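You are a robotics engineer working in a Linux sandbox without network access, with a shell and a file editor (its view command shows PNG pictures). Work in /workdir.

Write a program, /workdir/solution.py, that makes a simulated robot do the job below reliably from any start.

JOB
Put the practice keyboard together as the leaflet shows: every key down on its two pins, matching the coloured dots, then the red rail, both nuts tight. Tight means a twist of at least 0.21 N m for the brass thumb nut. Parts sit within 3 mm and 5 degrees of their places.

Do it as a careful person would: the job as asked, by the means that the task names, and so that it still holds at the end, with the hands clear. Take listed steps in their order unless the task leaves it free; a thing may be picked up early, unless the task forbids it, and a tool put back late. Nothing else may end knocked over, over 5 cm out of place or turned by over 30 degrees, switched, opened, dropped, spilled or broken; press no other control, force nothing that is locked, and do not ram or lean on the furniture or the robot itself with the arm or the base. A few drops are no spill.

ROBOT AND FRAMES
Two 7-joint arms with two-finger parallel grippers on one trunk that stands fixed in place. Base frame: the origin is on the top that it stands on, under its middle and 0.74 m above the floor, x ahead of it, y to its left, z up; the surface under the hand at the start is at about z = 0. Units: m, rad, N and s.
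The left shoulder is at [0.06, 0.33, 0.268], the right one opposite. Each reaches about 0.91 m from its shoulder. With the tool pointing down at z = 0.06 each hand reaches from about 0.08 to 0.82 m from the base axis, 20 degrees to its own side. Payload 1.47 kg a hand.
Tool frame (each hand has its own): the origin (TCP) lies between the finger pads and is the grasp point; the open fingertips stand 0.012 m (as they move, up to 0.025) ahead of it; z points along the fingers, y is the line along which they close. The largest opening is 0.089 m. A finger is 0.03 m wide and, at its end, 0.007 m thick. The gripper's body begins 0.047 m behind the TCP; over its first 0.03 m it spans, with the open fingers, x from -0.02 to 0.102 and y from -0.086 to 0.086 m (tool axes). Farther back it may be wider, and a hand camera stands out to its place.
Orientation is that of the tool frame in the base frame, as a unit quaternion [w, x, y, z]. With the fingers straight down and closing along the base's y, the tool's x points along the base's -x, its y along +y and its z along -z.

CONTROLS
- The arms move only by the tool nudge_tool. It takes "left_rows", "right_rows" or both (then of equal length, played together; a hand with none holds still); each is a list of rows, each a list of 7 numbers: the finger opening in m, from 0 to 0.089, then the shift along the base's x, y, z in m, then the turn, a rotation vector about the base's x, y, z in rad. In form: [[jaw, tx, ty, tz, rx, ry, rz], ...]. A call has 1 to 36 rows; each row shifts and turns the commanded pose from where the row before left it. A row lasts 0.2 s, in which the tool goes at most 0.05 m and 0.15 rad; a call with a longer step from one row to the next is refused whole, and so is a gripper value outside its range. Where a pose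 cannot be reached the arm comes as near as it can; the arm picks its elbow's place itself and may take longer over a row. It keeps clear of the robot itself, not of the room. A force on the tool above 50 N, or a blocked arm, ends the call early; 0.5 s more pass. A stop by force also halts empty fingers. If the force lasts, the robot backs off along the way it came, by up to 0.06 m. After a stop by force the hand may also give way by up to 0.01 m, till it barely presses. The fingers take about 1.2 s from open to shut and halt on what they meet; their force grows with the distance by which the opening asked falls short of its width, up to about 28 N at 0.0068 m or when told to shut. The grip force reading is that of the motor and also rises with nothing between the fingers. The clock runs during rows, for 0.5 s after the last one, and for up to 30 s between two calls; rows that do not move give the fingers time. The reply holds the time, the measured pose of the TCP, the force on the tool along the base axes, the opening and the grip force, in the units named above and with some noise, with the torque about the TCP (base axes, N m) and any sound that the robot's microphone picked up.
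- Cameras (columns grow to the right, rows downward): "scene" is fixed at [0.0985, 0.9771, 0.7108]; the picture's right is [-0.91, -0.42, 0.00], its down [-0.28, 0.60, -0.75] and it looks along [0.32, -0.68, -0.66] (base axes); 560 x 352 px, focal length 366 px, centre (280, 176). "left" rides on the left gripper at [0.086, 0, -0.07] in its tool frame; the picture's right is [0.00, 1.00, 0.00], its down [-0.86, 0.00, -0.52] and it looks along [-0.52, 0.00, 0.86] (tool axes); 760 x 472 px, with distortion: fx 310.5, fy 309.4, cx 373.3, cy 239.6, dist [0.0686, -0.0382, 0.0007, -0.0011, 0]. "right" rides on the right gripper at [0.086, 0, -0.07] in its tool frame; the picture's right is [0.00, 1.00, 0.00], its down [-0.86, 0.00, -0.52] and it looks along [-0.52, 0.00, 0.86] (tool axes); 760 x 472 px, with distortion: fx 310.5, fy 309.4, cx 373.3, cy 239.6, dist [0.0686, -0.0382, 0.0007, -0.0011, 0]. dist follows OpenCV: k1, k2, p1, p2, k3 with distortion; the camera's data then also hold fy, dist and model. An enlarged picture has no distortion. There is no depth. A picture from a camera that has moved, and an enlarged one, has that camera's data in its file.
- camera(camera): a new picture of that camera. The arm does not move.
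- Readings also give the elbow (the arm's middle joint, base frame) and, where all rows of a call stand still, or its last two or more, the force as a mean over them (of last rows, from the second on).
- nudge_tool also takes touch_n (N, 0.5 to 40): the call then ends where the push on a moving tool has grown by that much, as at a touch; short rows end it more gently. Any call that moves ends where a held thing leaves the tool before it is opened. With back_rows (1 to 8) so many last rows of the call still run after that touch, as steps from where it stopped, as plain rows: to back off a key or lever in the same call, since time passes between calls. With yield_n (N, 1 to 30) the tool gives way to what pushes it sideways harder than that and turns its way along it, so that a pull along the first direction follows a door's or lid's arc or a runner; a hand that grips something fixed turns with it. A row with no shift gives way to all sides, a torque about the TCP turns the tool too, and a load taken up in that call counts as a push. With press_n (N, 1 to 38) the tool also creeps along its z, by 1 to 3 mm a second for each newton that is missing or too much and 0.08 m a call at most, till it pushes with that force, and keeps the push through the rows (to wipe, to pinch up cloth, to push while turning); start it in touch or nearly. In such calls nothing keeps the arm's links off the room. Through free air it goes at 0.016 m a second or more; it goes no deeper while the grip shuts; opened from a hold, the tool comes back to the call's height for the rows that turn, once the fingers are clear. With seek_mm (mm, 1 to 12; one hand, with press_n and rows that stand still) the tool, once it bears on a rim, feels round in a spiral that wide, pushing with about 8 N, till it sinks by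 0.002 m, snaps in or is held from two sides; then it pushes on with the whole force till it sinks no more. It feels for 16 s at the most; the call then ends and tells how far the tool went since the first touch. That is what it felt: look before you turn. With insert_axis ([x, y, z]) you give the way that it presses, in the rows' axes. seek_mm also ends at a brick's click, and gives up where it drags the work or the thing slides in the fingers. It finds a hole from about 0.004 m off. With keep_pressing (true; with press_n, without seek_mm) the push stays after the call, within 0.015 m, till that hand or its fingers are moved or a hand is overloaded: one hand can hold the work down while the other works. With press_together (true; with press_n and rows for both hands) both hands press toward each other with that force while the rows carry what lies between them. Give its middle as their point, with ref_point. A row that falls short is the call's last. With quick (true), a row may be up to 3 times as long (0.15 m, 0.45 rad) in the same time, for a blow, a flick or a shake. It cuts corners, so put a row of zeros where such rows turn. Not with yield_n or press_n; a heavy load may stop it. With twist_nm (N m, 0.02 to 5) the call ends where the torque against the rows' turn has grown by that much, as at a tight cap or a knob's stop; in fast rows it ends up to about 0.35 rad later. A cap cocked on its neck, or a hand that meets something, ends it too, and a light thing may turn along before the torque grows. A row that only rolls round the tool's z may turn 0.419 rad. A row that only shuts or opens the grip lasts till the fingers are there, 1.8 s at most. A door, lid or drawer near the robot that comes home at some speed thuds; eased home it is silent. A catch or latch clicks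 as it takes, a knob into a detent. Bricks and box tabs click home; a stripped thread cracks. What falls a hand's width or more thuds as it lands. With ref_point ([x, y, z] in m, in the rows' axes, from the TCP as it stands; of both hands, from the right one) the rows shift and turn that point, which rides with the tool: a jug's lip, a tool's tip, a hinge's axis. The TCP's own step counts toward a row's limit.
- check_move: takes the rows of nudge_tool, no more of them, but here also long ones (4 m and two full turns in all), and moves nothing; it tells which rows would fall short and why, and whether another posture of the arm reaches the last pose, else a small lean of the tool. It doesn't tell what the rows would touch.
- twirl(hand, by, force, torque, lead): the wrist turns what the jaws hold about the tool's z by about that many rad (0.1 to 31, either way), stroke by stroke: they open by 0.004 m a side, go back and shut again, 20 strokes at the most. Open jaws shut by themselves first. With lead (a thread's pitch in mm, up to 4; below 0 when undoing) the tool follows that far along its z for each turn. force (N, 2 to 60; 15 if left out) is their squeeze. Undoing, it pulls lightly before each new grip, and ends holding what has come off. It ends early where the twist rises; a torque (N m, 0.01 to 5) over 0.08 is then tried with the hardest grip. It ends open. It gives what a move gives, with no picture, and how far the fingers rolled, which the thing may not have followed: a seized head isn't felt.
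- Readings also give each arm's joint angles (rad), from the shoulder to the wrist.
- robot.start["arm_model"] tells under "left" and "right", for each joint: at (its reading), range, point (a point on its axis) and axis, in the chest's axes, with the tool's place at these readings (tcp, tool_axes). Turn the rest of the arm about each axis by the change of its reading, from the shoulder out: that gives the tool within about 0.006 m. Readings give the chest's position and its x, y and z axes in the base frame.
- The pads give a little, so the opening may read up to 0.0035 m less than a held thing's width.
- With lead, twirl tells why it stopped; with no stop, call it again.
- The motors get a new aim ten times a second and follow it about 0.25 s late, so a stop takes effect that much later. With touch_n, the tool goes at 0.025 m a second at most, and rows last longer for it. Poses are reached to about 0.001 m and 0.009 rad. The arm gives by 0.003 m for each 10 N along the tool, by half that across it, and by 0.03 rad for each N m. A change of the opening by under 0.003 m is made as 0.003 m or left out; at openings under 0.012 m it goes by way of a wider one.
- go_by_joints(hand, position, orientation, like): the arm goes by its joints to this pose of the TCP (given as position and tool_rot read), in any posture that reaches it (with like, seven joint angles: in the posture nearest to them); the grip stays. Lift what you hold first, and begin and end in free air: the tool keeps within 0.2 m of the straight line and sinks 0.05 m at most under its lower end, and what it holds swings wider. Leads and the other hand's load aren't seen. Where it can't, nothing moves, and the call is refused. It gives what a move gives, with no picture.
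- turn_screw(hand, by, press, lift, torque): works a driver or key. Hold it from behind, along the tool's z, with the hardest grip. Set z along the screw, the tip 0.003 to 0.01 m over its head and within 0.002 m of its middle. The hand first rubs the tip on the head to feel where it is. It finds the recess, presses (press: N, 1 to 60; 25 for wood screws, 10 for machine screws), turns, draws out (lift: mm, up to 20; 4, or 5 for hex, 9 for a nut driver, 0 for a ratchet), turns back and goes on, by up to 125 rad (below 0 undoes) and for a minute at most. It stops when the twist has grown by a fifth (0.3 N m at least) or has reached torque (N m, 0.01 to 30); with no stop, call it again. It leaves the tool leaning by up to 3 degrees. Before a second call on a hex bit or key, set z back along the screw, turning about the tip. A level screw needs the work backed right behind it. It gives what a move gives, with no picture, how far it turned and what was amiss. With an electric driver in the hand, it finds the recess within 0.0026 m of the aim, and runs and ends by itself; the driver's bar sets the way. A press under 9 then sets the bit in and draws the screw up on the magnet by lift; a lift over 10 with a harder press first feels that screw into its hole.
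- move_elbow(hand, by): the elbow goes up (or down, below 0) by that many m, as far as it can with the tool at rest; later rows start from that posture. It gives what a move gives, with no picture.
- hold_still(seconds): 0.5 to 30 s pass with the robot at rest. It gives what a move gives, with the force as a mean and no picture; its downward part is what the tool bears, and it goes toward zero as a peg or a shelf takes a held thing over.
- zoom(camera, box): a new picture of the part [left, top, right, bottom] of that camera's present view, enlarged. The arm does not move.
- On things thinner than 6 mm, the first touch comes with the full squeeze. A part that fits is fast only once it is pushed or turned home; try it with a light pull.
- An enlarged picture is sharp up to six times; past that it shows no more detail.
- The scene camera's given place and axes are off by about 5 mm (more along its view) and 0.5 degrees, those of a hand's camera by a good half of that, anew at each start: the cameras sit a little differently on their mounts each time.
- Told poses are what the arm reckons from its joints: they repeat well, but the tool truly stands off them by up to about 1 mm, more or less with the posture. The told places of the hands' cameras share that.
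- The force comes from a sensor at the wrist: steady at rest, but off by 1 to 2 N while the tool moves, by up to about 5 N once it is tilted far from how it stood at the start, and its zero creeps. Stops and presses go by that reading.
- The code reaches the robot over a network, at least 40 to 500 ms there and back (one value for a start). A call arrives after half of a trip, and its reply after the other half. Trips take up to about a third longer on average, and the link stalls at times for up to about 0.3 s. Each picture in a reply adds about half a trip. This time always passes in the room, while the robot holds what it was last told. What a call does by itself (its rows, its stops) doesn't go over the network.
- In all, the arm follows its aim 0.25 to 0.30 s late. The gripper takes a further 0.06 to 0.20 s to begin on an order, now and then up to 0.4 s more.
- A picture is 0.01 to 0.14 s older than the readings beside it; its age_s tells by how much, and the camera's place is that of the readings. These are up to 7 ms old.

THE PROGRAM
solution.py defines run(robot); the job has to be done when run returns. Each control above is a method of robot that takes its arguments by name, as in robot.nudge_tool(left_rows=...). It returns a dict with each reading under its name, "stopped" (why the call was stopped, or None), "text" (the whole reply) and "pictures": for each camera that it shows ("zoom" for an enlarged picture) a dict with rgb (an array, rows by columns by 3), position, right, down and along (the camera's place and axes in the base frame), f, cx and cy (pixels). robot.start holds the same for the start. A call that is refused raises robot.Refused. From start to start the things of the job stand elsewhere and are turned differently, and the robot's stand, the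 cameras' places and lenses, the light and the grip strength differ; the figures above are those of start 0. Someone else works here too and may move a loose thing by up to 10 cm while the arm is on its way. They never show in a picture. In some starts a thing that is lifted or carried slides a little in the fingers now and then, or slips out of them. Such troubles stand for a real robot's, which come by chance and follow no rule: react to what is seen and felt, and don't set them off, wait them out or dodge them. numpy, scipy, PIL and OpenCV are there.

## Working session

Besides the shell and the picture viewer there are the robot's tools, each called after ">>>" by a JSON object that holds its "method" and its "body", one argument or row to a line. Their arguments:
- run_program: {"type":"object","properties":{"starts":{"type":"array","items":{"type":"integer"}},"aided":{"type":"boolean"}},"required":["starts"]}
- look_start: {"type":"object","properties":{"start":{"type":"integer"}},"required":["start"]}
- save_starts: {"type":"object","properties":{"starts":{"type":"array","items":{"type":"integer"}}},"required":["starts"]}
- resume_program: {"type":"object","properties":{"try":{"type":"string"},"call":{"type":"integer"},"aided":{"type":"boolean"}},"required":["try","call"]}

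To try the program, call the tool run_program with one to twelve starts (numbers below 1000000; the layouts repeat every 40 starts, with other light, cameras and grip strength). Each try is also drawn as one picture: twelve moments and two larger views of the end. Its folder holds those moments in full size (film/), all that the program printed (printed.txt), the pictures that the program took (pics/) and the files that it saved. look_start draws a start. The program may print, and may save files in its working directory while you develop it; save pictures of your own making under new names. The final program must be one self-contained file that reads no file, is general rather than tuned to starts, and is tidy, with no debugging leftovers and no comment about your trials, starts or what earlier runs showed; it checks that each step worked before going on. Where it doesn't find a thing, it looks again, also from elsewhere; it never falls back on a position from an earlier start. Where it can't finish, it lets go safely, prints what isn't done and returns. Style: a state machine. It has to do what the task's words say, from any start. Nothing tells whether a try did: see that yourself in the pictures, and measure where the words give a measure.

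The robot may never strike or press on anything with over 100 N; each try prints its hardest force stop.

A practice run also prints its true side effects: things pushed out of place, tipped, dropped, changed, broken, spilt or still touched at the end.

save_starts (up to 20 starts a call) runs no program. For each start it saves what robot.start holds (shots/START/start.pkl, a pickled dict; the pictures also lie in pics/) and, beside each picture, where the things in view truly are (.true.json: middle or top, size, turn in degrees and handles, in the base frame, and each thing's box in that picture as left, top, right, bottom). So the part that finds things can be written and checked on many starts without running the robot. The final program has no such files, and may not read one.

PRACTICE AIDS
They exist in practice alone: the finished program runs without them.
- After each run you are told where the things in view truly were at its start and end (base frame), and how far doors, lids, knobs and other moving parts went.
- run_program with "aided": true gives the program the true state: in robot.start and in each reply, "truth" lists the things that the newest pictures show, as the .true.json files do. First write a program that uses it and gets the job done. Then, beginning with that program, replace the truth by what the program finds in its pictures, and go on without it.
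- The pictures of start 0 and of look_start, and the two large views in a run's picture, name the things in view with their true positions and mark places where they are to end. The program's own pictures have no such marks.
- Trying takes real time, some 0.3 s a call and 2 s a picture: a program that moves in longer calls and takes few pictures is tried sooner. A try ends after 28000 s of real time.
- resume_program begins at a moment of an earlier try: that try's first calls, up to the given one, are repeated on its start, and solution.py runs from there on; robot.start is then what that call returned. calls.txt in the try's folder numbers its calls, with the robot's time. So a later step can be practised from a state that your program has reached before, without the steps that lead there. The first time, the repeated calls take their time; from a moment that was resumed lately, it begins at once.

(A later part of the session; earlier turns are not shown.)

```bash
cd /workdir && ls && cat src/a_base.py src/b_shapes.py
```

```text
dev.py
geo.py
lay.py
m1.py
m2.pkl
m2.py
m3.py
m4.py
m5.py
mont.py
pics
runs
shots
solution.py
src
start0
t1.py
t2.py
v
xlib.py
"""Assembles the practice keyboard: white keys, black keys, stop rail, thumb nuts.

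Parts are located by fitting their outlines to the hand cameras' pictures. Each
one is measured again in the fingers, in the same picture as the frame, before
it is lowered on its pins. `Assembly` at the end of the file is the state machine.
"""
import itertools
from dataclasses import dataclass, field

import cv2
import numpy as np
from scipy.ndimage import map_coordinates
from scipy.spatial.transform import Rotation

MM = 1e-3


# ---------------------------------------------------------------- poses

def pose(position=(0, 0, 0), yaw=0.0, pitch=0.0, roll=0.0):
    """A 4x4 transform from a position and turns about z, then y, then x."""
    out = np.eye(4)
    out[:3, :3] = Rotation.from_euler("ZYX", [yaw, pitch, roll]).as_matrix()
    out[:3, 3] = position
    return out


def twist(six):
    """A 4x4 transform from a shift and a rotation vector."""
    out = np.eye(4)
    out[:3, :3] = Rotation.from_rotvec(six[3:6]).as_matrix()
    out[:3, 3] = six[:3]
    return out


def untwist(transform):
    return np.r_[transform[:3, 3], Rotation.from_matrix(transform[:3, :3]).as_rotvec()]


def inverse(transform):
    out = np.eye(4)
    out[:3, :3] = transform[:3, :3].T
    out[:3, 3] = -transform[:3, :3].T @ transform[:3, 3]
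    return out


def apply(transform, points):
    return np.asarray(points, float) @ transform[:3, :3].T + transform[:3, 3]


def heading(transform):
    """The direction of a pose's x axis, seen from above."""
    return float(np.arctan2(transform[1, 0], transform[0, 0]))


def raised(transform, height):
    return pose((0, 0, height)) @ transform


def wrap(angle):
    return (angle + np.pi) % (2 * np.pi) - np.pi


def unit(vectors):
    return vectors / np.maximum(np.linalg.norm(vectors, axis=-1, keepdims=True), 1e-12)


# A "hand" pose is the tool's pose with x and z reversed: z points up the fingers,
# x from the camera's side to the far side, and the fingers close along y.
TOOL_TO_HAND = np.diag([-1.0, 1.0, -1.0, 1.0])


def fingertip(opening):
    """How far the fingertips stand below the TCP at this opening."""
    return float(np.interp(opening, [0, 0.02, 0.036, 0.06, 0.089], [0.025, 0.025, 0.0245, 0.021, 0.012]))


# ---------------------------------------------------------------- the parts' shapes

# Ranges of brightness, log(red / green) and log(green / blue).
MATERIALS = {
    "white": ((105, 300), (-0.06, 0.10), (-0.05, 0.17)),
    "wood": ((55, 300), (0.02, 0.30), (0.20, 0.72)),
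    "black": ((0, 62), (-0.2, 0.2), (-0.2, 0.2)),
    "table": ((40, 300), (-0.16, 0.05), (-0.16, 0.10)),
    "brass": ((45, 240), (0.10, 0.45), (0.62, 2.2)),
    "rail": ((45, 200), (0.68, 1.5), (-0.05, 0.36)),
    "green felt": ((25, 190), (-1.1, -0.36), (0.18, 0.7)),
    "red felt": ((45, 200), (0.72, 1.7), (-0.15, 0.3)),
    "red": ((60, 200), (0.85, 1.9), (-0.1, 0.4)),
    "orange": ((80, 230), (0.30, 0.72), (0.75, 2.4)),
    "yellow": ((90, 240), (-0.05, 0.20), (0.95, 3.5)),
    "green": ((65, 210), (-1.4, -0.5), (0.55, 1.4)),
    "cyan": ((80, 240), (-2.5, -0.5), (-0.2, 0.15)),
    "blue": ((55, 210), (-0.8, -0.15), (-1.2, -0.5)),
    "purple": ((65, 230), (0.45, 1.2), (-1.4, -0.55)),
    "pink": ((110, 250), (0.22, 0.58), (-0.34, -0.05)),
    "any": ((0, 300), (-9, 9), (-9, 9)),
}
MATERIAL_NAMES = list(MATERIALS)
MATERIAL_RANGES = np.array(list(MATERIALS.values()), float)
UP = (0, 0, 1)


class Shape:
    """A rigid part, given in mm: outlines of its faces, colour marks and solid boxes."""

    def __init__(self):
        self.rim = np.zeros((0, 11))    # point, tangent, face normal, material, face breadth
        self.marks = []                 # (points, face normal, material, expected or not)
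        self.boxes = []                 # (low corner, high corner)

    def _add_rim(self, points, tangents, normal, material, breadth):
        rows = np.zeros((len(points), 11))
        rows[:, :3], rows[:, 3:6], rows[:, 6:9] = points * MM, tangents, normal
        rows[:, 9], rows[:, 10] = MATERIAL_NAMES.index(material), breadth * MM
        self.rim = np.vstack([self.rim, rows])

    def face(self, corners, material, breadth, skip=()):
        """A flat face; its corners run anticlockwise as seen from outside."""
        corners = np.array(corners, float)
        following = np.roll(corners, -1, 0)
        normal = unit(np.cross(corners, following).sum(0))
        for side, (a, b) in enumerate(zip(corners, following)):
            length = np.linalg.norm(b - a)
            if length < 3 or side in skip:
                continue
            count = int(max(3, length / 5))
            margin = min(0.35, 2.5 / length)
            share = np.linspace(margin, 1 - margin, count)[:, None]
            self._add_rim(a + share * (b - a), unit(b - a), normal, material, breadth)

    def top(self, x0, x1, y0, y1, z, material, skip=()):
        corners = [(x0, y0, z), (x1, y0, z), (x1, y1, z), (x0, y1, z)]
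        self.face(corners, material, min(x1 - x0, y1 - y0), skip)

    def flank(self, x0, x1, y, z0, z1, side, material):
        """An upright face that looks along +y (side 1) or -y (side -1)."""
        corners = [(x0, y, z0), (x0, y, z1), (x1, y, z1), (x1, y, z0)]
        self.face(corners[::side], material, z1 - z0)

    def disc(self, x, y, z, radius, material, count=16):
        angle = np.arange(count) * 2 * np.pi / count
        ring = np.c_[np.cos(angle), np.sin(angle), 0 * angle]
        self._add_rim((x, y, z) + radius * ring, np.cross(UP, ring), UP, material, 2 * radius)

    def mark(self, points, material, expected=True, normal=UP):
        points = np.array(points, float).reshape(-1, 3) * MM
        self.marks.append((points, np.array(normal, float), material, expected))

    def box(self, x0, x1, y0, y1, z0, z1):
        self.boxes.append((np.array([x0, y0, z0]) * MM, np.array([x1, y1, z1]) * MM))


def grid(xs, ys, zs):
    return list(itertools.product(np.atleast_1d(xs), np.atleast_1d(ys), np.atleast_1d(zs)))


def ring(radius, z, count=8, centre=(0, 0)):
    angle = np.arange(count) * 2 * np.pi / count
    return np.c_[centre[0] + radius * np.cos(angle), centre[1] + radius * np.sin(angle), np.full(count, z)]


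# The frame, in mm: x from its front to its back, y to the left, z up from the table.
NOTES = ["C", "D", "E", "F", "G", "A", "B", "top C"]
COLOURS = ["red", "orange", "yellow", "green", "cyan", "blue", "purple", "pink"]
HEAD_Y = 82.25 - 23.5 * np.arange(8)
LANE_Y = np.r_[94 - 14.1 * (np.arange(5) + 0.5), 23.5 - 94 / 7 * (np.arange(7) + 0.5), -82.25]
WHITE_Y, BLACK_Y = LANE_Y[[0, 2, 4, 5, 7, 9, 11, 12]], LANE_Y[[1, 3, 6, 8, 10]]
WHITE_WIDTH = [12.9] * 3 + [12.23] * 4 + [22.3]
BLACK_WIDTH = 11.8
DOTS_X, WHITE_FRONT_X, BLACK_FRONT_X, WHITE_PIN_X, BLACK_PIN_X = -139.6, -104.2, -58.2, 16.9, 33.9
FELT_Z, PIN_TIP_Z, CHEEK_Z = 30.0, 61.5, 57.0
STUD_X, STUD_Y, STUD_TIP_Z = 82.0, 105.0, 83.0


def frame_shape():
    shape = Shape()
    for y, colour in zip(HEAD_Y, COLOURS):
        shape.disc(DOTS_X, y, 35.3, 6.5, colour)
        shape.mark(ring(2.5, 35.3, 4, (DOTS_X, y)), colour)
    shape.mark(grid(DOTS_X, HEAD_Y[1:] + 11.75, 35), "white", expected=False)
    for x, ys in ((WHITE_FRONT_X, HEAD_Y), (BLACK_FRONT_X, BLACK_Y)):
        for y in ys:
            shape.disc(x, y, 19.3, 8.8, "green felt", 12)
    for x, ys in ((WHITE_PIN_X, WHITE_Y), (BLACK_PIN_X, BLACK_Y)):
        for y in ys:
            shape.disc(x, y, 29.5, 5.1, "red felt", 8)
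    shape.box(-147, -132, -96, 96, 0, 35)
    for y0, y1 in ((96, 113), (-113, -96)):
        shape.box(-150, -60, y0, y1, 0, 46)
        shape.box(-60, 150, y0, y1, 0, CHEEK_Z)
    return shape


def key_tail(shape, x0, x1, half):
    """The bare wooden tail with the balance slot, which is a key's origin."""
    shape.top(x0, x1, -half, half, 20, "wood", skip=(3,))
    shape.top(-3.3, 3.3, -2.3, 2.3, 20, "any")
    shape.mark(grid(np.linspace(10, x1 - 5, 8), (-2.5, 2.5), 20), "wood")
    shape.mark(grid(x1 + 16, 0, 20), "wood", expected=False)
    shape.box(x0, x1, -half, half, 0, 20)


def white_key_shape(index):
    shape = Shape()
    half, mid = WHITE_WIDTH[index] / 2, HEAD_Y[index] - WHITE_Y[index]
    low, high = mid - 11.15, mid + 11.15
    outline = [(-145, low), (-97, low), (-97, -half), (-10, -half), (-10, half), (-97, half), (-97, high), (-145, high)]
    shape.face([(x, y, 22) for x, y in outline], "white", 2 * half)
    shape.disc(-131, mid, 22, 7.3, COLOURS[index])
    shape.mark(ring(3, 22, 4, (-131, mid)), COLOURS[index])
    shape.mark(grid(np.linspace(-92, -15, 6), (3.5 - half, half - 3.5), 22), "white")
    key_tail(shape, -10, 125, half)
    for side, y in ((1, high), (-1, low)):
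        shape.flank(-97, 125, side * half, 0, 20, side, "wood")
        shape.flank(-145, -97, y, 0, 20, side, "wood")
    shape.box(-145, -97, low, high, 0, 22)
    shape.box(-97, -10, -half, half, 0, 22)
    return shape


def black_key_shape():
    shape = Shape()
    half, crown = BLACK_WIDTH / 2, 4.7
    shape.top(-106, -27, -crown, crown, 34, "black")
    shape.mark(grid(np.linspace(-101, -32, 6), (-2, 2), 34), "black")
    key_tail(shape, -27, 108, half)
    for side in (1, -1):
        slope = [(-111, side * half, 20), (-106, side * crown, 34), (-27, side * crown, 34), (-27, side * half, 20)]
        shape.face(slope[::side], "black", 14)
        shape.flank(-111, 108, side * half, 0, 20, side, "wood")
    shape.box(-111, -27, -half, half, 0, 20)
    shape.box(-107, -27, -crown - 0.5, crown + 0.5, 20, 34)
    return shape


def rail_shape():
    shape = Shape()
    shape.top(-113, 113, -11, 11, 14, "rail")
    shape.mark(grid(np.linspace(-95, 95, 9), (-7, 7), 14), "rail")
    shape.mark(grid((-128, 128), 0, 14), "rail", expected=False)
    shape.mark(grid((-60, 0, 60), (-26, 26), 14), "rail", expected=False)
    for side in (1, -1):
        shape.disc(side * STUD_Y, 0, 14, 3.5, "any")
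        shape.flank(-113, 113, side * 11, 0, 14, side, "rail")
    shape.box(-113, 113, -11, 11, 0, 14)
    return shape


def nut_shape():
    shape = Shape()
    shape.disc(0, 0, 16, 13.7, "brass", 32)
    shape.disc(0, 0, 16, 3.1, "any", 12)
    shape.mark(ring(9, 16), "brass")
    shape.mark(ring(27, 16), "brass", expected=False)
    shape.mark([(0, 0, 16)], "brass", expected=False)
    shape.box(-10, 10, -10, 10, 0, 16)
    return shape


SHAPES = {note: white_key_shape(i) for i, note in enumerate(NOTES)}
SHAPES.update(black=black_key_shape(), rail=rail_shape(), nut=nut_shape(), frame=frame_shape())
```

```bash
cd /workdir && cat src/c_vision.py && cat dev.py && cat solution.py && cat t1.py
```

```text
# ---------------------------------------------------------------- seeing

CAMERA_ON_HAND = pose((-0.086, 0, 0.07), pitch=-0.545) @ np.array(
    [[0, 1, 0, 0], [1, 0, 0, 0], [0, 0, -1, 0], [0, 0, 0, 1]], float)


def colour_features(rgb):
    rgb = rgb + 4
    return np.stack([rgb.mean(-1), np.log(rgb[..., 0] / rgb[..., 1]), np.log(rgb[..., 1] / rgb[..., 2])], -1)


def likeness(features, ranges):
    """1 for colours within a material's ranges, fading to 0 outside them."""
    excess = np.maximum(np.maximum(ranges[..., 0] - features, features - ranges[..., 1]), 0)
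    return np.exp(-((excess / (18, 0.07, 0.07)) ** 2).sum(-1))


def hidden(points, eye, boxes):
    """Which points have one of the boxes between themselves and the eye."""
    out = np.zeros(len(points), bool)
    ray = eye - points
    ray[np.abs(ray) < 1e-9] = 1e-9
    for low, high in boxes:
        a, b = (low + 0.3 * MM - points) / ray, (high - 0.3 * MM - points) / ray
        enter, leave = np.minimum(a, b).max(1), np.maximum(a, b).min(1)
        out |= (enter < leave) & (leave > 0) & (enter < 1)
    return out


class View:
    """One picture of a hand camera."""

    def __init__(self, picture, opening, mount_error):
        self.rgb = cv2.GaussianBlur(np.asarray(picture["rgb"], np.float32), (0, 0), 0.6)
        self.focal = np.array([picture["f"], picture.get("fy", picture["f"])], float)
        self.centre = np.array([picture["cx"], picture["cy"]], float)
        self.distortion = np.array(picture.get("dist", np.zeros(5)), float)
        self.told = np.eye(4)
        axes = np.array([picture["right"], picture["down"], picture["along"]], float).T
        self.told[:3, :3] = Rotation.from_matrix(axes).as_matrix()
        self.told[:3, 3] = picture["position"]
        self.camera = self.told @ twist(mount_error)
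        self.clear = self._clear_of_fingers(opening)
        self._likeness = {}

    def pixels(self, points):
        """Where points, given in the camera's frame, lie in the picture."""
        depth = np.maximum(points[..., 2], 1e-3)
        x, y = np.clip(points[..., 0] / depth, -1.7, 1.7), np.clip(points[..., 1] / depth, -1.1, 1.1)
        k1, k2, p1, p2, k3 = self.distortion
        r2 = np.minimum(x * x + y * y, 2.6)
        gain = 1 + r2 * (k1 + r2 * (k2 + r2 * k3))
        bent = np.stack([x * gain + 2 * p1 * x * y + p2 * (r2 + 2 * x * x),
                         y * gain + p1 * (r2 + 2 * y * y) + 2 * p2 * x * y], -1)
        return bent * self.focal + self.centre

    def _clear_of_fingers(self, opening):
        clear = np.ones(self.rgb.shape[:2], np.uint8)
        to_camera = inverse(self.camera) @ self.told @ inverse(CAMERA_ON_HAND)
        inner, tip = opening / 2 / MM, -fingertip(opening) / MM
        finger = grid((-17, 17), (inner + 0.5, inner + 10), tip - 2) + grid((-17, 17), (inner + 0.5, inner + 18), 25)
        link = grid((-19, 19), (inner + 2, inner + 25), 12) + grid((-19, 19), (min(inner + 2, 22), 62), 50)
        for side, corners in itertools.product((1, -1), (finger, link)):
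            outline = self.pixels(apply(to_camera, np.array(corners) * (MM, side * MM, MM)))
            cv2.fillConvexPoly(clear, cv2.convexHull(outline.astype(np.int32)), 0)
        clear[:3], clear[-3:], clear[:, :3], clear[:, -3:] = 0, 0, 0, 0
        return clear.astype(bool)

    def _cells(self, pixels):
        rows, columns = self.clear.shape
        return (np.clip(np.rint(pixels[..., 1]).astype(int), 0, rows - 1),
                np.clip(np.rint(pixels[..., 0]).astype(int), 0, columns - 1))

    def shows(self, pixels):
        return self.clear[self._cells(pixels)]

    def colours(self, pixels):
        where = [pixels[..., 1], pixels[..., 0]]
        return np.stack([map_coordinates(self.rgb[..., k], where, order=1, mode="nearest") for k in range(3)], -1)

    def material(self, name, points):
        """For points in the base frame: their likeness to a material, and whether they are in view."""
        if name not in self._likeness:
            self._likeness[name] = likeness(colour_features(self.rgb), np.array(MATERIALS[name], float))
        cells = self._cells(self.pixels(apply(inverse(self.camera), points)))
        return self._likeness[name][cells], self.clear[cells]


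def edge_candidates(view, shape, relative, reach, screens):
    """Looks across a shape's outlines for colour steps.

    `relative` takes the shape into the camera's frame; `screens` are (shape, pose in the
    camera's frame) of things that may hide it. Returns the visible rim rows, their pixels
    and outward directions, and for each the three best steps' offsets and strengths.
    """
    rim, eye = shape.rim, inverse(relative)[:3, 3]
    rim = rim[(unit(eye - rim[:, :3]) * rim[:, 6:9]).sum(1) > 0.1]
    rim = rim[~hidden(rim[:, :3], eye, shape.boxes)]
    for screen, where in screens:
        to_screen = inverse(where)
        rim = rim[~hidden(apply(to_screen @ relative, rim[:, :3]), to_screen[:3, 3], screen.boxes)]
    points = apply(relative, rim[:, :3])
    at = view.pixels(points)
    along = view.pixels(apply(relative, rim[:, :3] + MM * rim[:, 3:6])) - at
    inward = view.pixels(apply(relative, rim[:, :3] + MM * np.cross(rim[:, 6:9], rim[:, 3:6]))) - at
    across = unit(along)[:, ::-1] * (1, -1)
    depth = (inward * across).sum(1)
    across *= -np.sign(depth)[:, None]
    keep = view.shows(at) & view.shows(at + 2 * across) & (np.abs(depth) * rim[:, 10] / MM > 2.4)
    rim, at, along, across, points = rim[keep], at[keep], along[keep], across[keep], points[keep]
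    if not len(rim):
        return rim, at, across, np.zeros((0, 3)), np.zeros((0, 3))

    limit = np.maximum(reach * view.focal[0] / points[:, 2], 1.5)
    offsets = np.arange(-int(2 * limit.max()) - 6, int(2 * limit.max()) + 7) / 2
    line = at[:, None] + offsets[:, None] * across[:, None]
    profile = np.mean([view.colours(line + shift * along[:, None]) for shift in (-0.6, 0, 0.6)], 0)
    step = np.linalg.norm(profile[:, 6:-2] - profile[:, 2:-6], axis=-1)
    level = (profile[:, 6:-2] + profile[:, 2:-6]).mean(-1) / 2 + 25
    inside = likeness(colour_features(profile[:, :-8]), MATERIAL_RANGES[rim[:, 9].astype(int)][:, None])
    before, here, after = step[:, :-2], step[:, 1:-1], step[:, 2:]
    place = offsets[5:-5] + 0.25 * (before - after) / np.minimum(before - 2 * here + after, -1e-6)
    strength = np.clip((here / level[:, 1:-1] - 0.06) / 0.3, 0, 1) * (0.1 + 0.9 * inside[:, 1:-1])
    strength *= (here >= before) & (here > after) & (np.abs(place) <= limit[:, None])
    best = np.argsort(-strength, 1)[:, :3]
    return rim, at, across, np.take_along_axis(place, best, 1), np.take_along_axis(strength, best, 1)


def align(views, shape, relatives, spread, reach, screens=()):
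    """Finds the parameters that lay a shape's outlines on the pictures' edges.

    `relatives(parameters)` gives the shape's pose in each view's camera frame, and `spread`
    how far each parameter is expected to lie from zero. Returns the parameters, the share
    of the upper outlines that met an edge, and how many such points were in view.
    """
    spread = np.asarray(spread, float)
    values, share, count = np.zeros(len(spread)), 0.0, 0
    for window in (reach, 0.6 * reach, min(0.35 * reach, 1.5 * MM), 1.0 * MM):
        now = relatives(values)
        nudged = [relatives(values + 1e-5 * axis) for axis in np.eye(len(spread))]
        found = []
        for k, view in enumerate(views):
            others = [(screen, inverse(view.camera) @ where) for screen, where in screens]
            rim, at, across, place, strength = edge_candidates(view, shape, now[k], window, others)
            slopes = [((view.pixels(apply(other[k], rim[:, :3])) - at) * across).sum(1) / 1e-5 for other in nudged]
            scale = view.focal[0] / apply(now[k], rim[:, :3])[:, 2]
            upper = rim[:, 6:9] @ (view.camera @ now[k])[2, :3] > 0.6
            found.append((np.array(slopes).T, place, strength, scale, upper))
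        slopes, place, strength, scale, upper = (np.concatenate(column) for column in zip(*found))
        if upper.sum() < 8:
            return values, 0.0, 0
        change = np.zeros(len(spread))
        for narrowing in (0.7, 0.7, 0.55, 0.45, 0.35, 0.35):
            width = np.maximum(narrowing * window * scale, 0.55)[:, None]
            miss = place - (slopes @ change)[:, None]
            vote = strength * np.exp(-0.5 * (miss / width) ** 2)
            vote /= vote.sum(1, keepdims=True) + 0.15
            vote *= np.where(upper, 1.0, 0.3)[:, None]
            normal = (slopes.T * vote.sum(1)) @ slopes + np.diag(spread ** -2.0)
            change = np.linalg.solve(normal, slopes.T @ (vote * place).sum(1) - values / spread ** 2)
        values = values + change
        near = np.abs(place - (slopes @ change)[:, None]) < np.maximum(0.45 * MM * scale, 0.9)[:, None]
        share, count = float((near & (strength > 0.2)).any(1)[upper].mean()), int(upper.sum())
    return values, share, count


@dataclass
class Sighting:
    kind: str
    pose: np.ndarray
    share: float = 0.0      # of the outline points in view, those that met an edge
    count: int = 0          # outline points in view
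    colour: float = 0.0     # how well the colour marks agree
    view: View = None

    @property
    def merit(self):
        return self.share * self.colour * self.count


LYING = (0.01, 0.01, 0.0003, 0.002, 0.002, 0.08)    # spread of a thing flat on the table


def colour_match(view, shape, poses, least_shown=0.5):
    """How well a shape's colour marks agree with the picture, for each of many poses."""
    score, shown, total = np.ones(len(poses)), 0, 0
    for points, normal, material, expected in shape.marks:
        if poses[0][2, :3] @ normal < 0.6:
            continue
        placed = np.einsum("nij,pj->npi", poses[:, :3, :3], points) + poses[:, None, :3, 3]
        like, seen = view.material(material, placed)
        agreement = (((like if expected else 1 - like) * seen).sum(1) + 0.07) / (seen.sum(1) + 0.1)
        score *= agreement if expected else 0.4 + 0.6 * agreement
        if expected:
            shown, total = shown + seen.sum(1), total + len(points)
    return score * (shown >= least_shown * total)


def refit(views, kind, guess, spread=LYING, reach=4 * MM, screens=()):
    """Fits a part, starting from a guess of its pose in the base frame."""
    shape = SHAPES[kind]
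    starts = [inverse(view.camera) @ guess for view in views]
    values, share, count = align(views, shape, lambda six: [s @ twist(six) for s in starts], spread, reach, screens)
    fitted = guess @ twist(values)
    colour = max(colour_match(view, shape, fitted[None], 0.3)[0] for view in views)
    return Sighting(kind, fitted, share, count, colour, views[-1])


def rough_poses(view, kind, centre, radius, resting, most):
    """The best few poses, by colour alone, of a part that lies within `radius` of `centre`."""
    shape = SHAPES[kind]
    marks = [m for m in shape.marks if m[3] and resting[2, :3] @ m[1] > 0.6]
    points, _, material, _ = marks[0]
    anchor = apply(resting, points.mean(0))
    steps = np.arange(-radius, radius, 2.5 * MM)
    cells = np.stack(np.meshgrid(centre[0] + steps, centre[1] + steps, anchor[2]), -1)[:, :, 0]
    like, seen = view.material(material, cells)
    like = cv2.blur((like * seen).astype(np.float32), (3, 3))
    cells = cells[like > 0.62]
    yaws = np.arange(0, 2 * np.pi, 0.03) if kind != "nut" else np.zeros(1)
    turns = np.array([pose(yaw=yaw) @ pose(-anchor) @ resting for yaw in yaws])
    probes = [(apply(resting, p[k]) - anchor, m) for p, _, m, _ in marks[::-1] for k in (-1, 0, len(p) // 2)][:7]
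    cell, turn = (index.ravel() for index in np.indices((len(cells), len(yaws))))
    misses = np.zeros(len(cell))
    for offset, name in probes:
        turned = np.c_[offset[0] * np.cos(yaws) - offset[1] * np.sin(yaws),
                       offset[0] * np.sin(yaws) + offset[1] * np.cos(yaws), np.full(len(yaws), offset[2])]
        like, seen = view.material(name, cells[cell] + turned[turn])
        misses += np.where(seen, 1 - like, 0.3)
        cell, turn, misses = cell[misses < 1.3], turn[misses < 1.3], misses[misses < 1.3]
    best = np.argsort(misses)[:60000]
    poses = turns[turn[best]]
    if not len(poses):
        return []
    poses[:, :3, 3] += cells[cell[best]]
    scores, out = colour_match(view, shape, poses, 0.7), []
    while len(out) < most and scores.max() > 0.3:
        out.append(poses[scores.argmax()])
        apart = apply(inverse(out[-1]), poses[:, :3, 3])
        parallel = poses[:, :3, 0] @ out[-1][:3, 0] > 0.9
        scores[parallel & (np.abs(apart[:, 0]) < 0.03) & (np.linalg.norm(apart[:, 1:], axis=1) < 0.012)] = 0
    return out


def detect(view, kind, centre=None, radius=0.5):
    """All parts of one kind that the picture shows lying on the table, the surest first."""
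    centre = view.camera[:2, 3] if centre is None else centre
    most = {"black": 14, "nut": 8}.get(kind, 4)
    out = []
    for guess in rough_poses(view, kind, centre, radius, np.eye(4), most):
        seen = refit([view], kind, guess, reach=7 * MM)
        seen = refit([view], kind, pose((*seen.pose[:2, 3], 0), heading(seen.pose)), reach=3 * MM)
        out.append(seen)
    return sorted(out, key=lambda seen: -seen.merit)

import glob,sys,json,pickle,types,numpy as np,cv2
def build(extra=''):
    return ''.join(open(f).read() for f in sorted(glob.glob('/workdir/src/[a-y]_*.py')))+extra
S=types.ModuleType('S'); sys.modules['S']=S; exec(compile(build(),'sol','exec'),S.__dict__)
def loadpic(f):
    if f.endswith('.pkl'): return pickle.load(open(f,'rb'))
    p=json.load(open(f[:-4]+'.json')); p['rgb']=cv2.imread(f)[...,::-1].copy(); return p
def draw(view,items,scale=2,mask=False):
    im=cv2.resize(np.clip(view.rgb,0,255).astype(np.uint8)[...,::-1],None,fx=scale,fy=scale,interpolation=cv2.INTER_CUBIC)
    if mask:
        m=cv2.resize(view.clear.astype(np.uint8),None,fx=scale,fy=scale,interpolation=cv2.INTER_NEAREST)==0; im[m]=im[m]//2+np.array([0,0,90],np.uint8)
    for kind,P in items:
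        rim,at,*_=S.edge_candidates(view,S.SHAPES[kind],S.inverse(view.camera)@P,.001,[])
        for u,v in at: cv2.circle(im,(int(((u+.5)*scale-.5)*16),int(((v+.5)*scale-.5)*16)),16,(255,0,255),-1,cv2.LINE_AA,4)
    return im
if __name__=='__main__':
    open('/workdir/solution.py','w').write(build(open(sys.argv[1]).read() if len(sys.argv)>1 else ''))
import numpy as np, cv2, pickle, time
from scipy.spatial.transform import Rotation as Rot
def q2R(q): return Rot.from_quat([q[1],q[2],q[3],q[0]]).as_matrix()
def Rz(a): return Rot.from_rotvec([0,0,a]).as_matrix()
def Ry(a): return Rot.from_rotvec([0,a,0]).as_matrix()
def Rx(a): return Rot.from_rotvec([a,0,0]).as_matrix()
DOWN=np.diag([-1.,1,-1])
CP=np.array([.086,0,-.07]); CA=np.array([-.5184,0,.8551])
class X:
    def __init__(s,robot):
        s.r=robot; s.last=robot.start; s.jaw={h:min(.089,robot.start[h+'_gripper_width']) for h in('left','right')}; s.n=0
        s.cmd={h:s.pose(h) for h in('left','right')}
    def pose(s,h): return np.array(s.last[h+'_position']),q2R(s.last[h+'_tool_rot'])
    def rows(s,h,p,R,jaw=None,step=.045,rs=.14):
        p0,R0=s.cmd[h]
        if R is None: R=R0
        if p is None: p=p0
        if jaw is not None: s.jaw[h]=jaw
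        d=np.array(p)-p0; w=Rot.from_matrix(R@R0.T).as_rotvec()
        n=max(1,int(np.ceil(max(np.linalg.norm(d)/step,np.linalg.norm(w)/rs))))
        s.cmd[h]=(np.array(p,float),R)
        return [[s.jaw[h],*map(float,d/n),*map(float,w/n)]]*n
    def go(s,h,p,R=None,jaw=None,step=.045,verbose=True,settle=0,**kw):
        rows=s.rows(h,p,R,jaw,step)+[[s.jaw[h],0,0,0,0,0,0]]*settle
        t=time.time()
        while rows:
            s.last=s.r.nudge_tool(**{h+'_rows':rows[:36]},**kw); rows=rows[36:]
            if s.last['stopped']: break
        P,Q=s.pose(h)
        if verbose: print('go',h,np.round(s.cmd[h][0],4),'err',np.round((P-s.cmd[h][0])*1e3,1),np.round(Rot.from_matrix(Q@s.cmd[h][1].T).as_rotvec()*1e3,1),'t',s.last['t'],'F',s.last[h+'_force'],'w',s.last[h+'_gripper_width'],s.last[h+'_gripper_force'],s.last['stopped'],[l for l in s.last['text'].split('\n') if not l.startswith(('left','right','chest','t:'))])
        if s.last['stopped']: s.cmd[h]=s.pose(h)
        return s.last
    def aim(s,h,target,dist,yaw,tilt,roll=0,**kw):
        R=Rz(yaw)@Rx(roll)@Ry(tilt)@DOWN
        c=np.array(target)-dist*(R@CA)
        return s.go(h,c-R@CP,R,**kw)
    def save(s,name,p,r):
        p=dict(p); p['reply']={k:v for k,v in s.last.items() if k!='pictures'}
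        pickle.dump(p,open(name+'.pkl','wb')); cv2.imwrite(name+'.png',p['rgb'][...,::-1])
    def cam(s,h,name):
        r=s.r.camera(camera=h); s.save(name,r['pictures'][h],r); return r['pictures'][h]
    def zoom(s,h,box,name):
        r=s.r.zoom(camera=h,box=[int(b) for b in box]); p=r['pictures']['zoom']; s.save(name,p,r); return p
    def zat(s,h,P,half,name):
        p,R=s.pose(h); q=R.T@(np.array(P)-p)-CP
        z=q@CA; u=373+310*q[1]/z; v=240+310*(q@np.array([-.8551,0,-.5184]))/z
        u=np.clip(u,half,760-half); v=np.clip(v,half*.62,472-half*.62)
        return s.zoom(h,[u-half,v-half*.62,u+half,v+half*.62],name)
def travel(x,h,p,yaw,tilt):
    sd=1 if h=='left' else -1; S=np.array([.06,.33*sd])
    def pol(p,yaw):
        d=p[:2]-S; az=np.arctan2(d[1],d[0]); return np.hypot(*d),az,sd*(yaw-az)
    p0,R0=x.pose(h); M=R0@DOWN; y0=np.arctan2(-M[0,1],M[1,1]); t0=np.arctan2(-M[2,0],M[2,2])
    r0,a0,f0=pol(p0,y0); g=x.last[h+'_joint angles'][6]+np.pi-.2; f0+=2*np.pi*np.round((g-f0)/2/np.pi)
    r1,a1,f1=pol(np.array(p),yaw); f1=(f1+.6)%(2*np.pi)-.6
    A=np.array([r0,a0,f0,p0[2],t0]);B=np.array([r1,a1,f1,p[2],tilt])
    for n in range(1,200):
        P=[]
        for s in np.linspace(0,1,n+1):
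            r,a,f,z,t=A+(B-A)*s; P.append((np.r_[S+r*np.array([np.cos(a),np.sin(a)]),z],Rz(a+sd*f)@Ry(t)@DOWN))
        rows=np.array([np.r_[.089,b[0]-a[0],Rot.from_matrix(b[1]@a[1].T).as_rotvec()] for a,b in zip(P,P[1:])])
        if np.linalg.norm(rows[:,1:4],axis=1).max()<.048 and np.linalg.norm(rows[:,4:],axis=1).max()<.145: break
    rows=rows.tolist()+[[.089,0,0,0,0,0,0]]
    while rows:
        x.last=x.r.nudge_tool(**{h+'_rows':rows[:36]}); rows=rows[36:]
    e=np.linalg.norm(x.pose(h)[0]-p)
    if e>.004 or x.last[h+'_elbow'][2]<.4: print(h,np.round(p,2),round(e,3),x.last[h+'_elbow'],[l for l in x.last['text'].split('\n') if 'reach' in l])
def run(robot):
    x=X(robot)
    for h,sd in(('left',1),('right',-1)):
        p,R=x.pose(h); x.go(h,[p[0],p[1],.37],verbose=False)
    travel(x,'right',[.25,-.62,.37],-1.,0)
    for h,sd in(('left',1),('right',-1)):
        for k,(cx,cy,yaw) in enumerate([(.17,.08,-.3),(.42,.13,0),(.40,.53,.3),(.14,.66,1.3)]):
            R=Rz(yaw*sd)@Ry(.3)@DOWN
            travel(x,h,np.array([cx,cy*sd,.46])-R@CP,yaw*sd,.3)
            x.cam(h,f'{h}{k}')
from dev import *
from lay import things
import time
NAME={'white c key':'C','white d key':'D','white e key':'E','white f key':'F','white g key':'G','white a key':'A','white b key':'B','white top c key':'top C','black key':'black','key stop rail':'rail','brass thumb nut':'nut','key frame':'frame'}
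def truthpose(t):
    k=NAME[t['name']]; a=np.radians(t['yaw']+(0 if k=='rail' else 90))
    P=S.pose((*t['centre'][:2],0),a)
    if k in S.NOTES: i=S.NOTES.index(k); P=P@S.pose((.010,-(S.HEAD_Y[i]-S.WHITE_Y[i])/1e3,0))
    if k=='black': P=P@S.pose((.0015,0,0))
    return k,P
if __name__=='__main__':
  rows=[]
  for s in map(int,sys.argv[1:]):
    T=[truthpose(t) for t in things(s) if t['name'] in NAME]
    for h in('left','right'):
        for k in range(4):
            v=S.View(loadpic(f'runs/010_start{s}/{h}{k}.pkl'),.0888,np.zeros(6)); t0=time.time()
            for kind in S.SHAPES:
                for d in S.detect(v,kind):
                    e=[(np.linalg.norm(P[:2,3]-d.pose[:2,3]),abs(S.wrap(S.heading(P)-S.heading(d.pose))),i) for i,(kk,P) in enumerate(T) if kk==kind]
                    e=min(e) if e else (9,9,-1)
                    a=e[1] if kind not in('nut','rail') else 0
                    rows.append((s,h,k,kind,e[0]<.008 and a<.05,e[0],e[2],d.share,d.count,d.colour,d.pose[:2,3]))
    print(s,round(time.time()-t0,1),'missing',[T[i][0] for i in range(len(T)) if not any(r[0]==s and r[4] and r[6]==i and r[7]>.6 and r[9]>.5 for r in rows)],flush=True)
  pickle.dump(rows,open(f'v/rows{sys.argv[1]}.pkl','wb'))
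```

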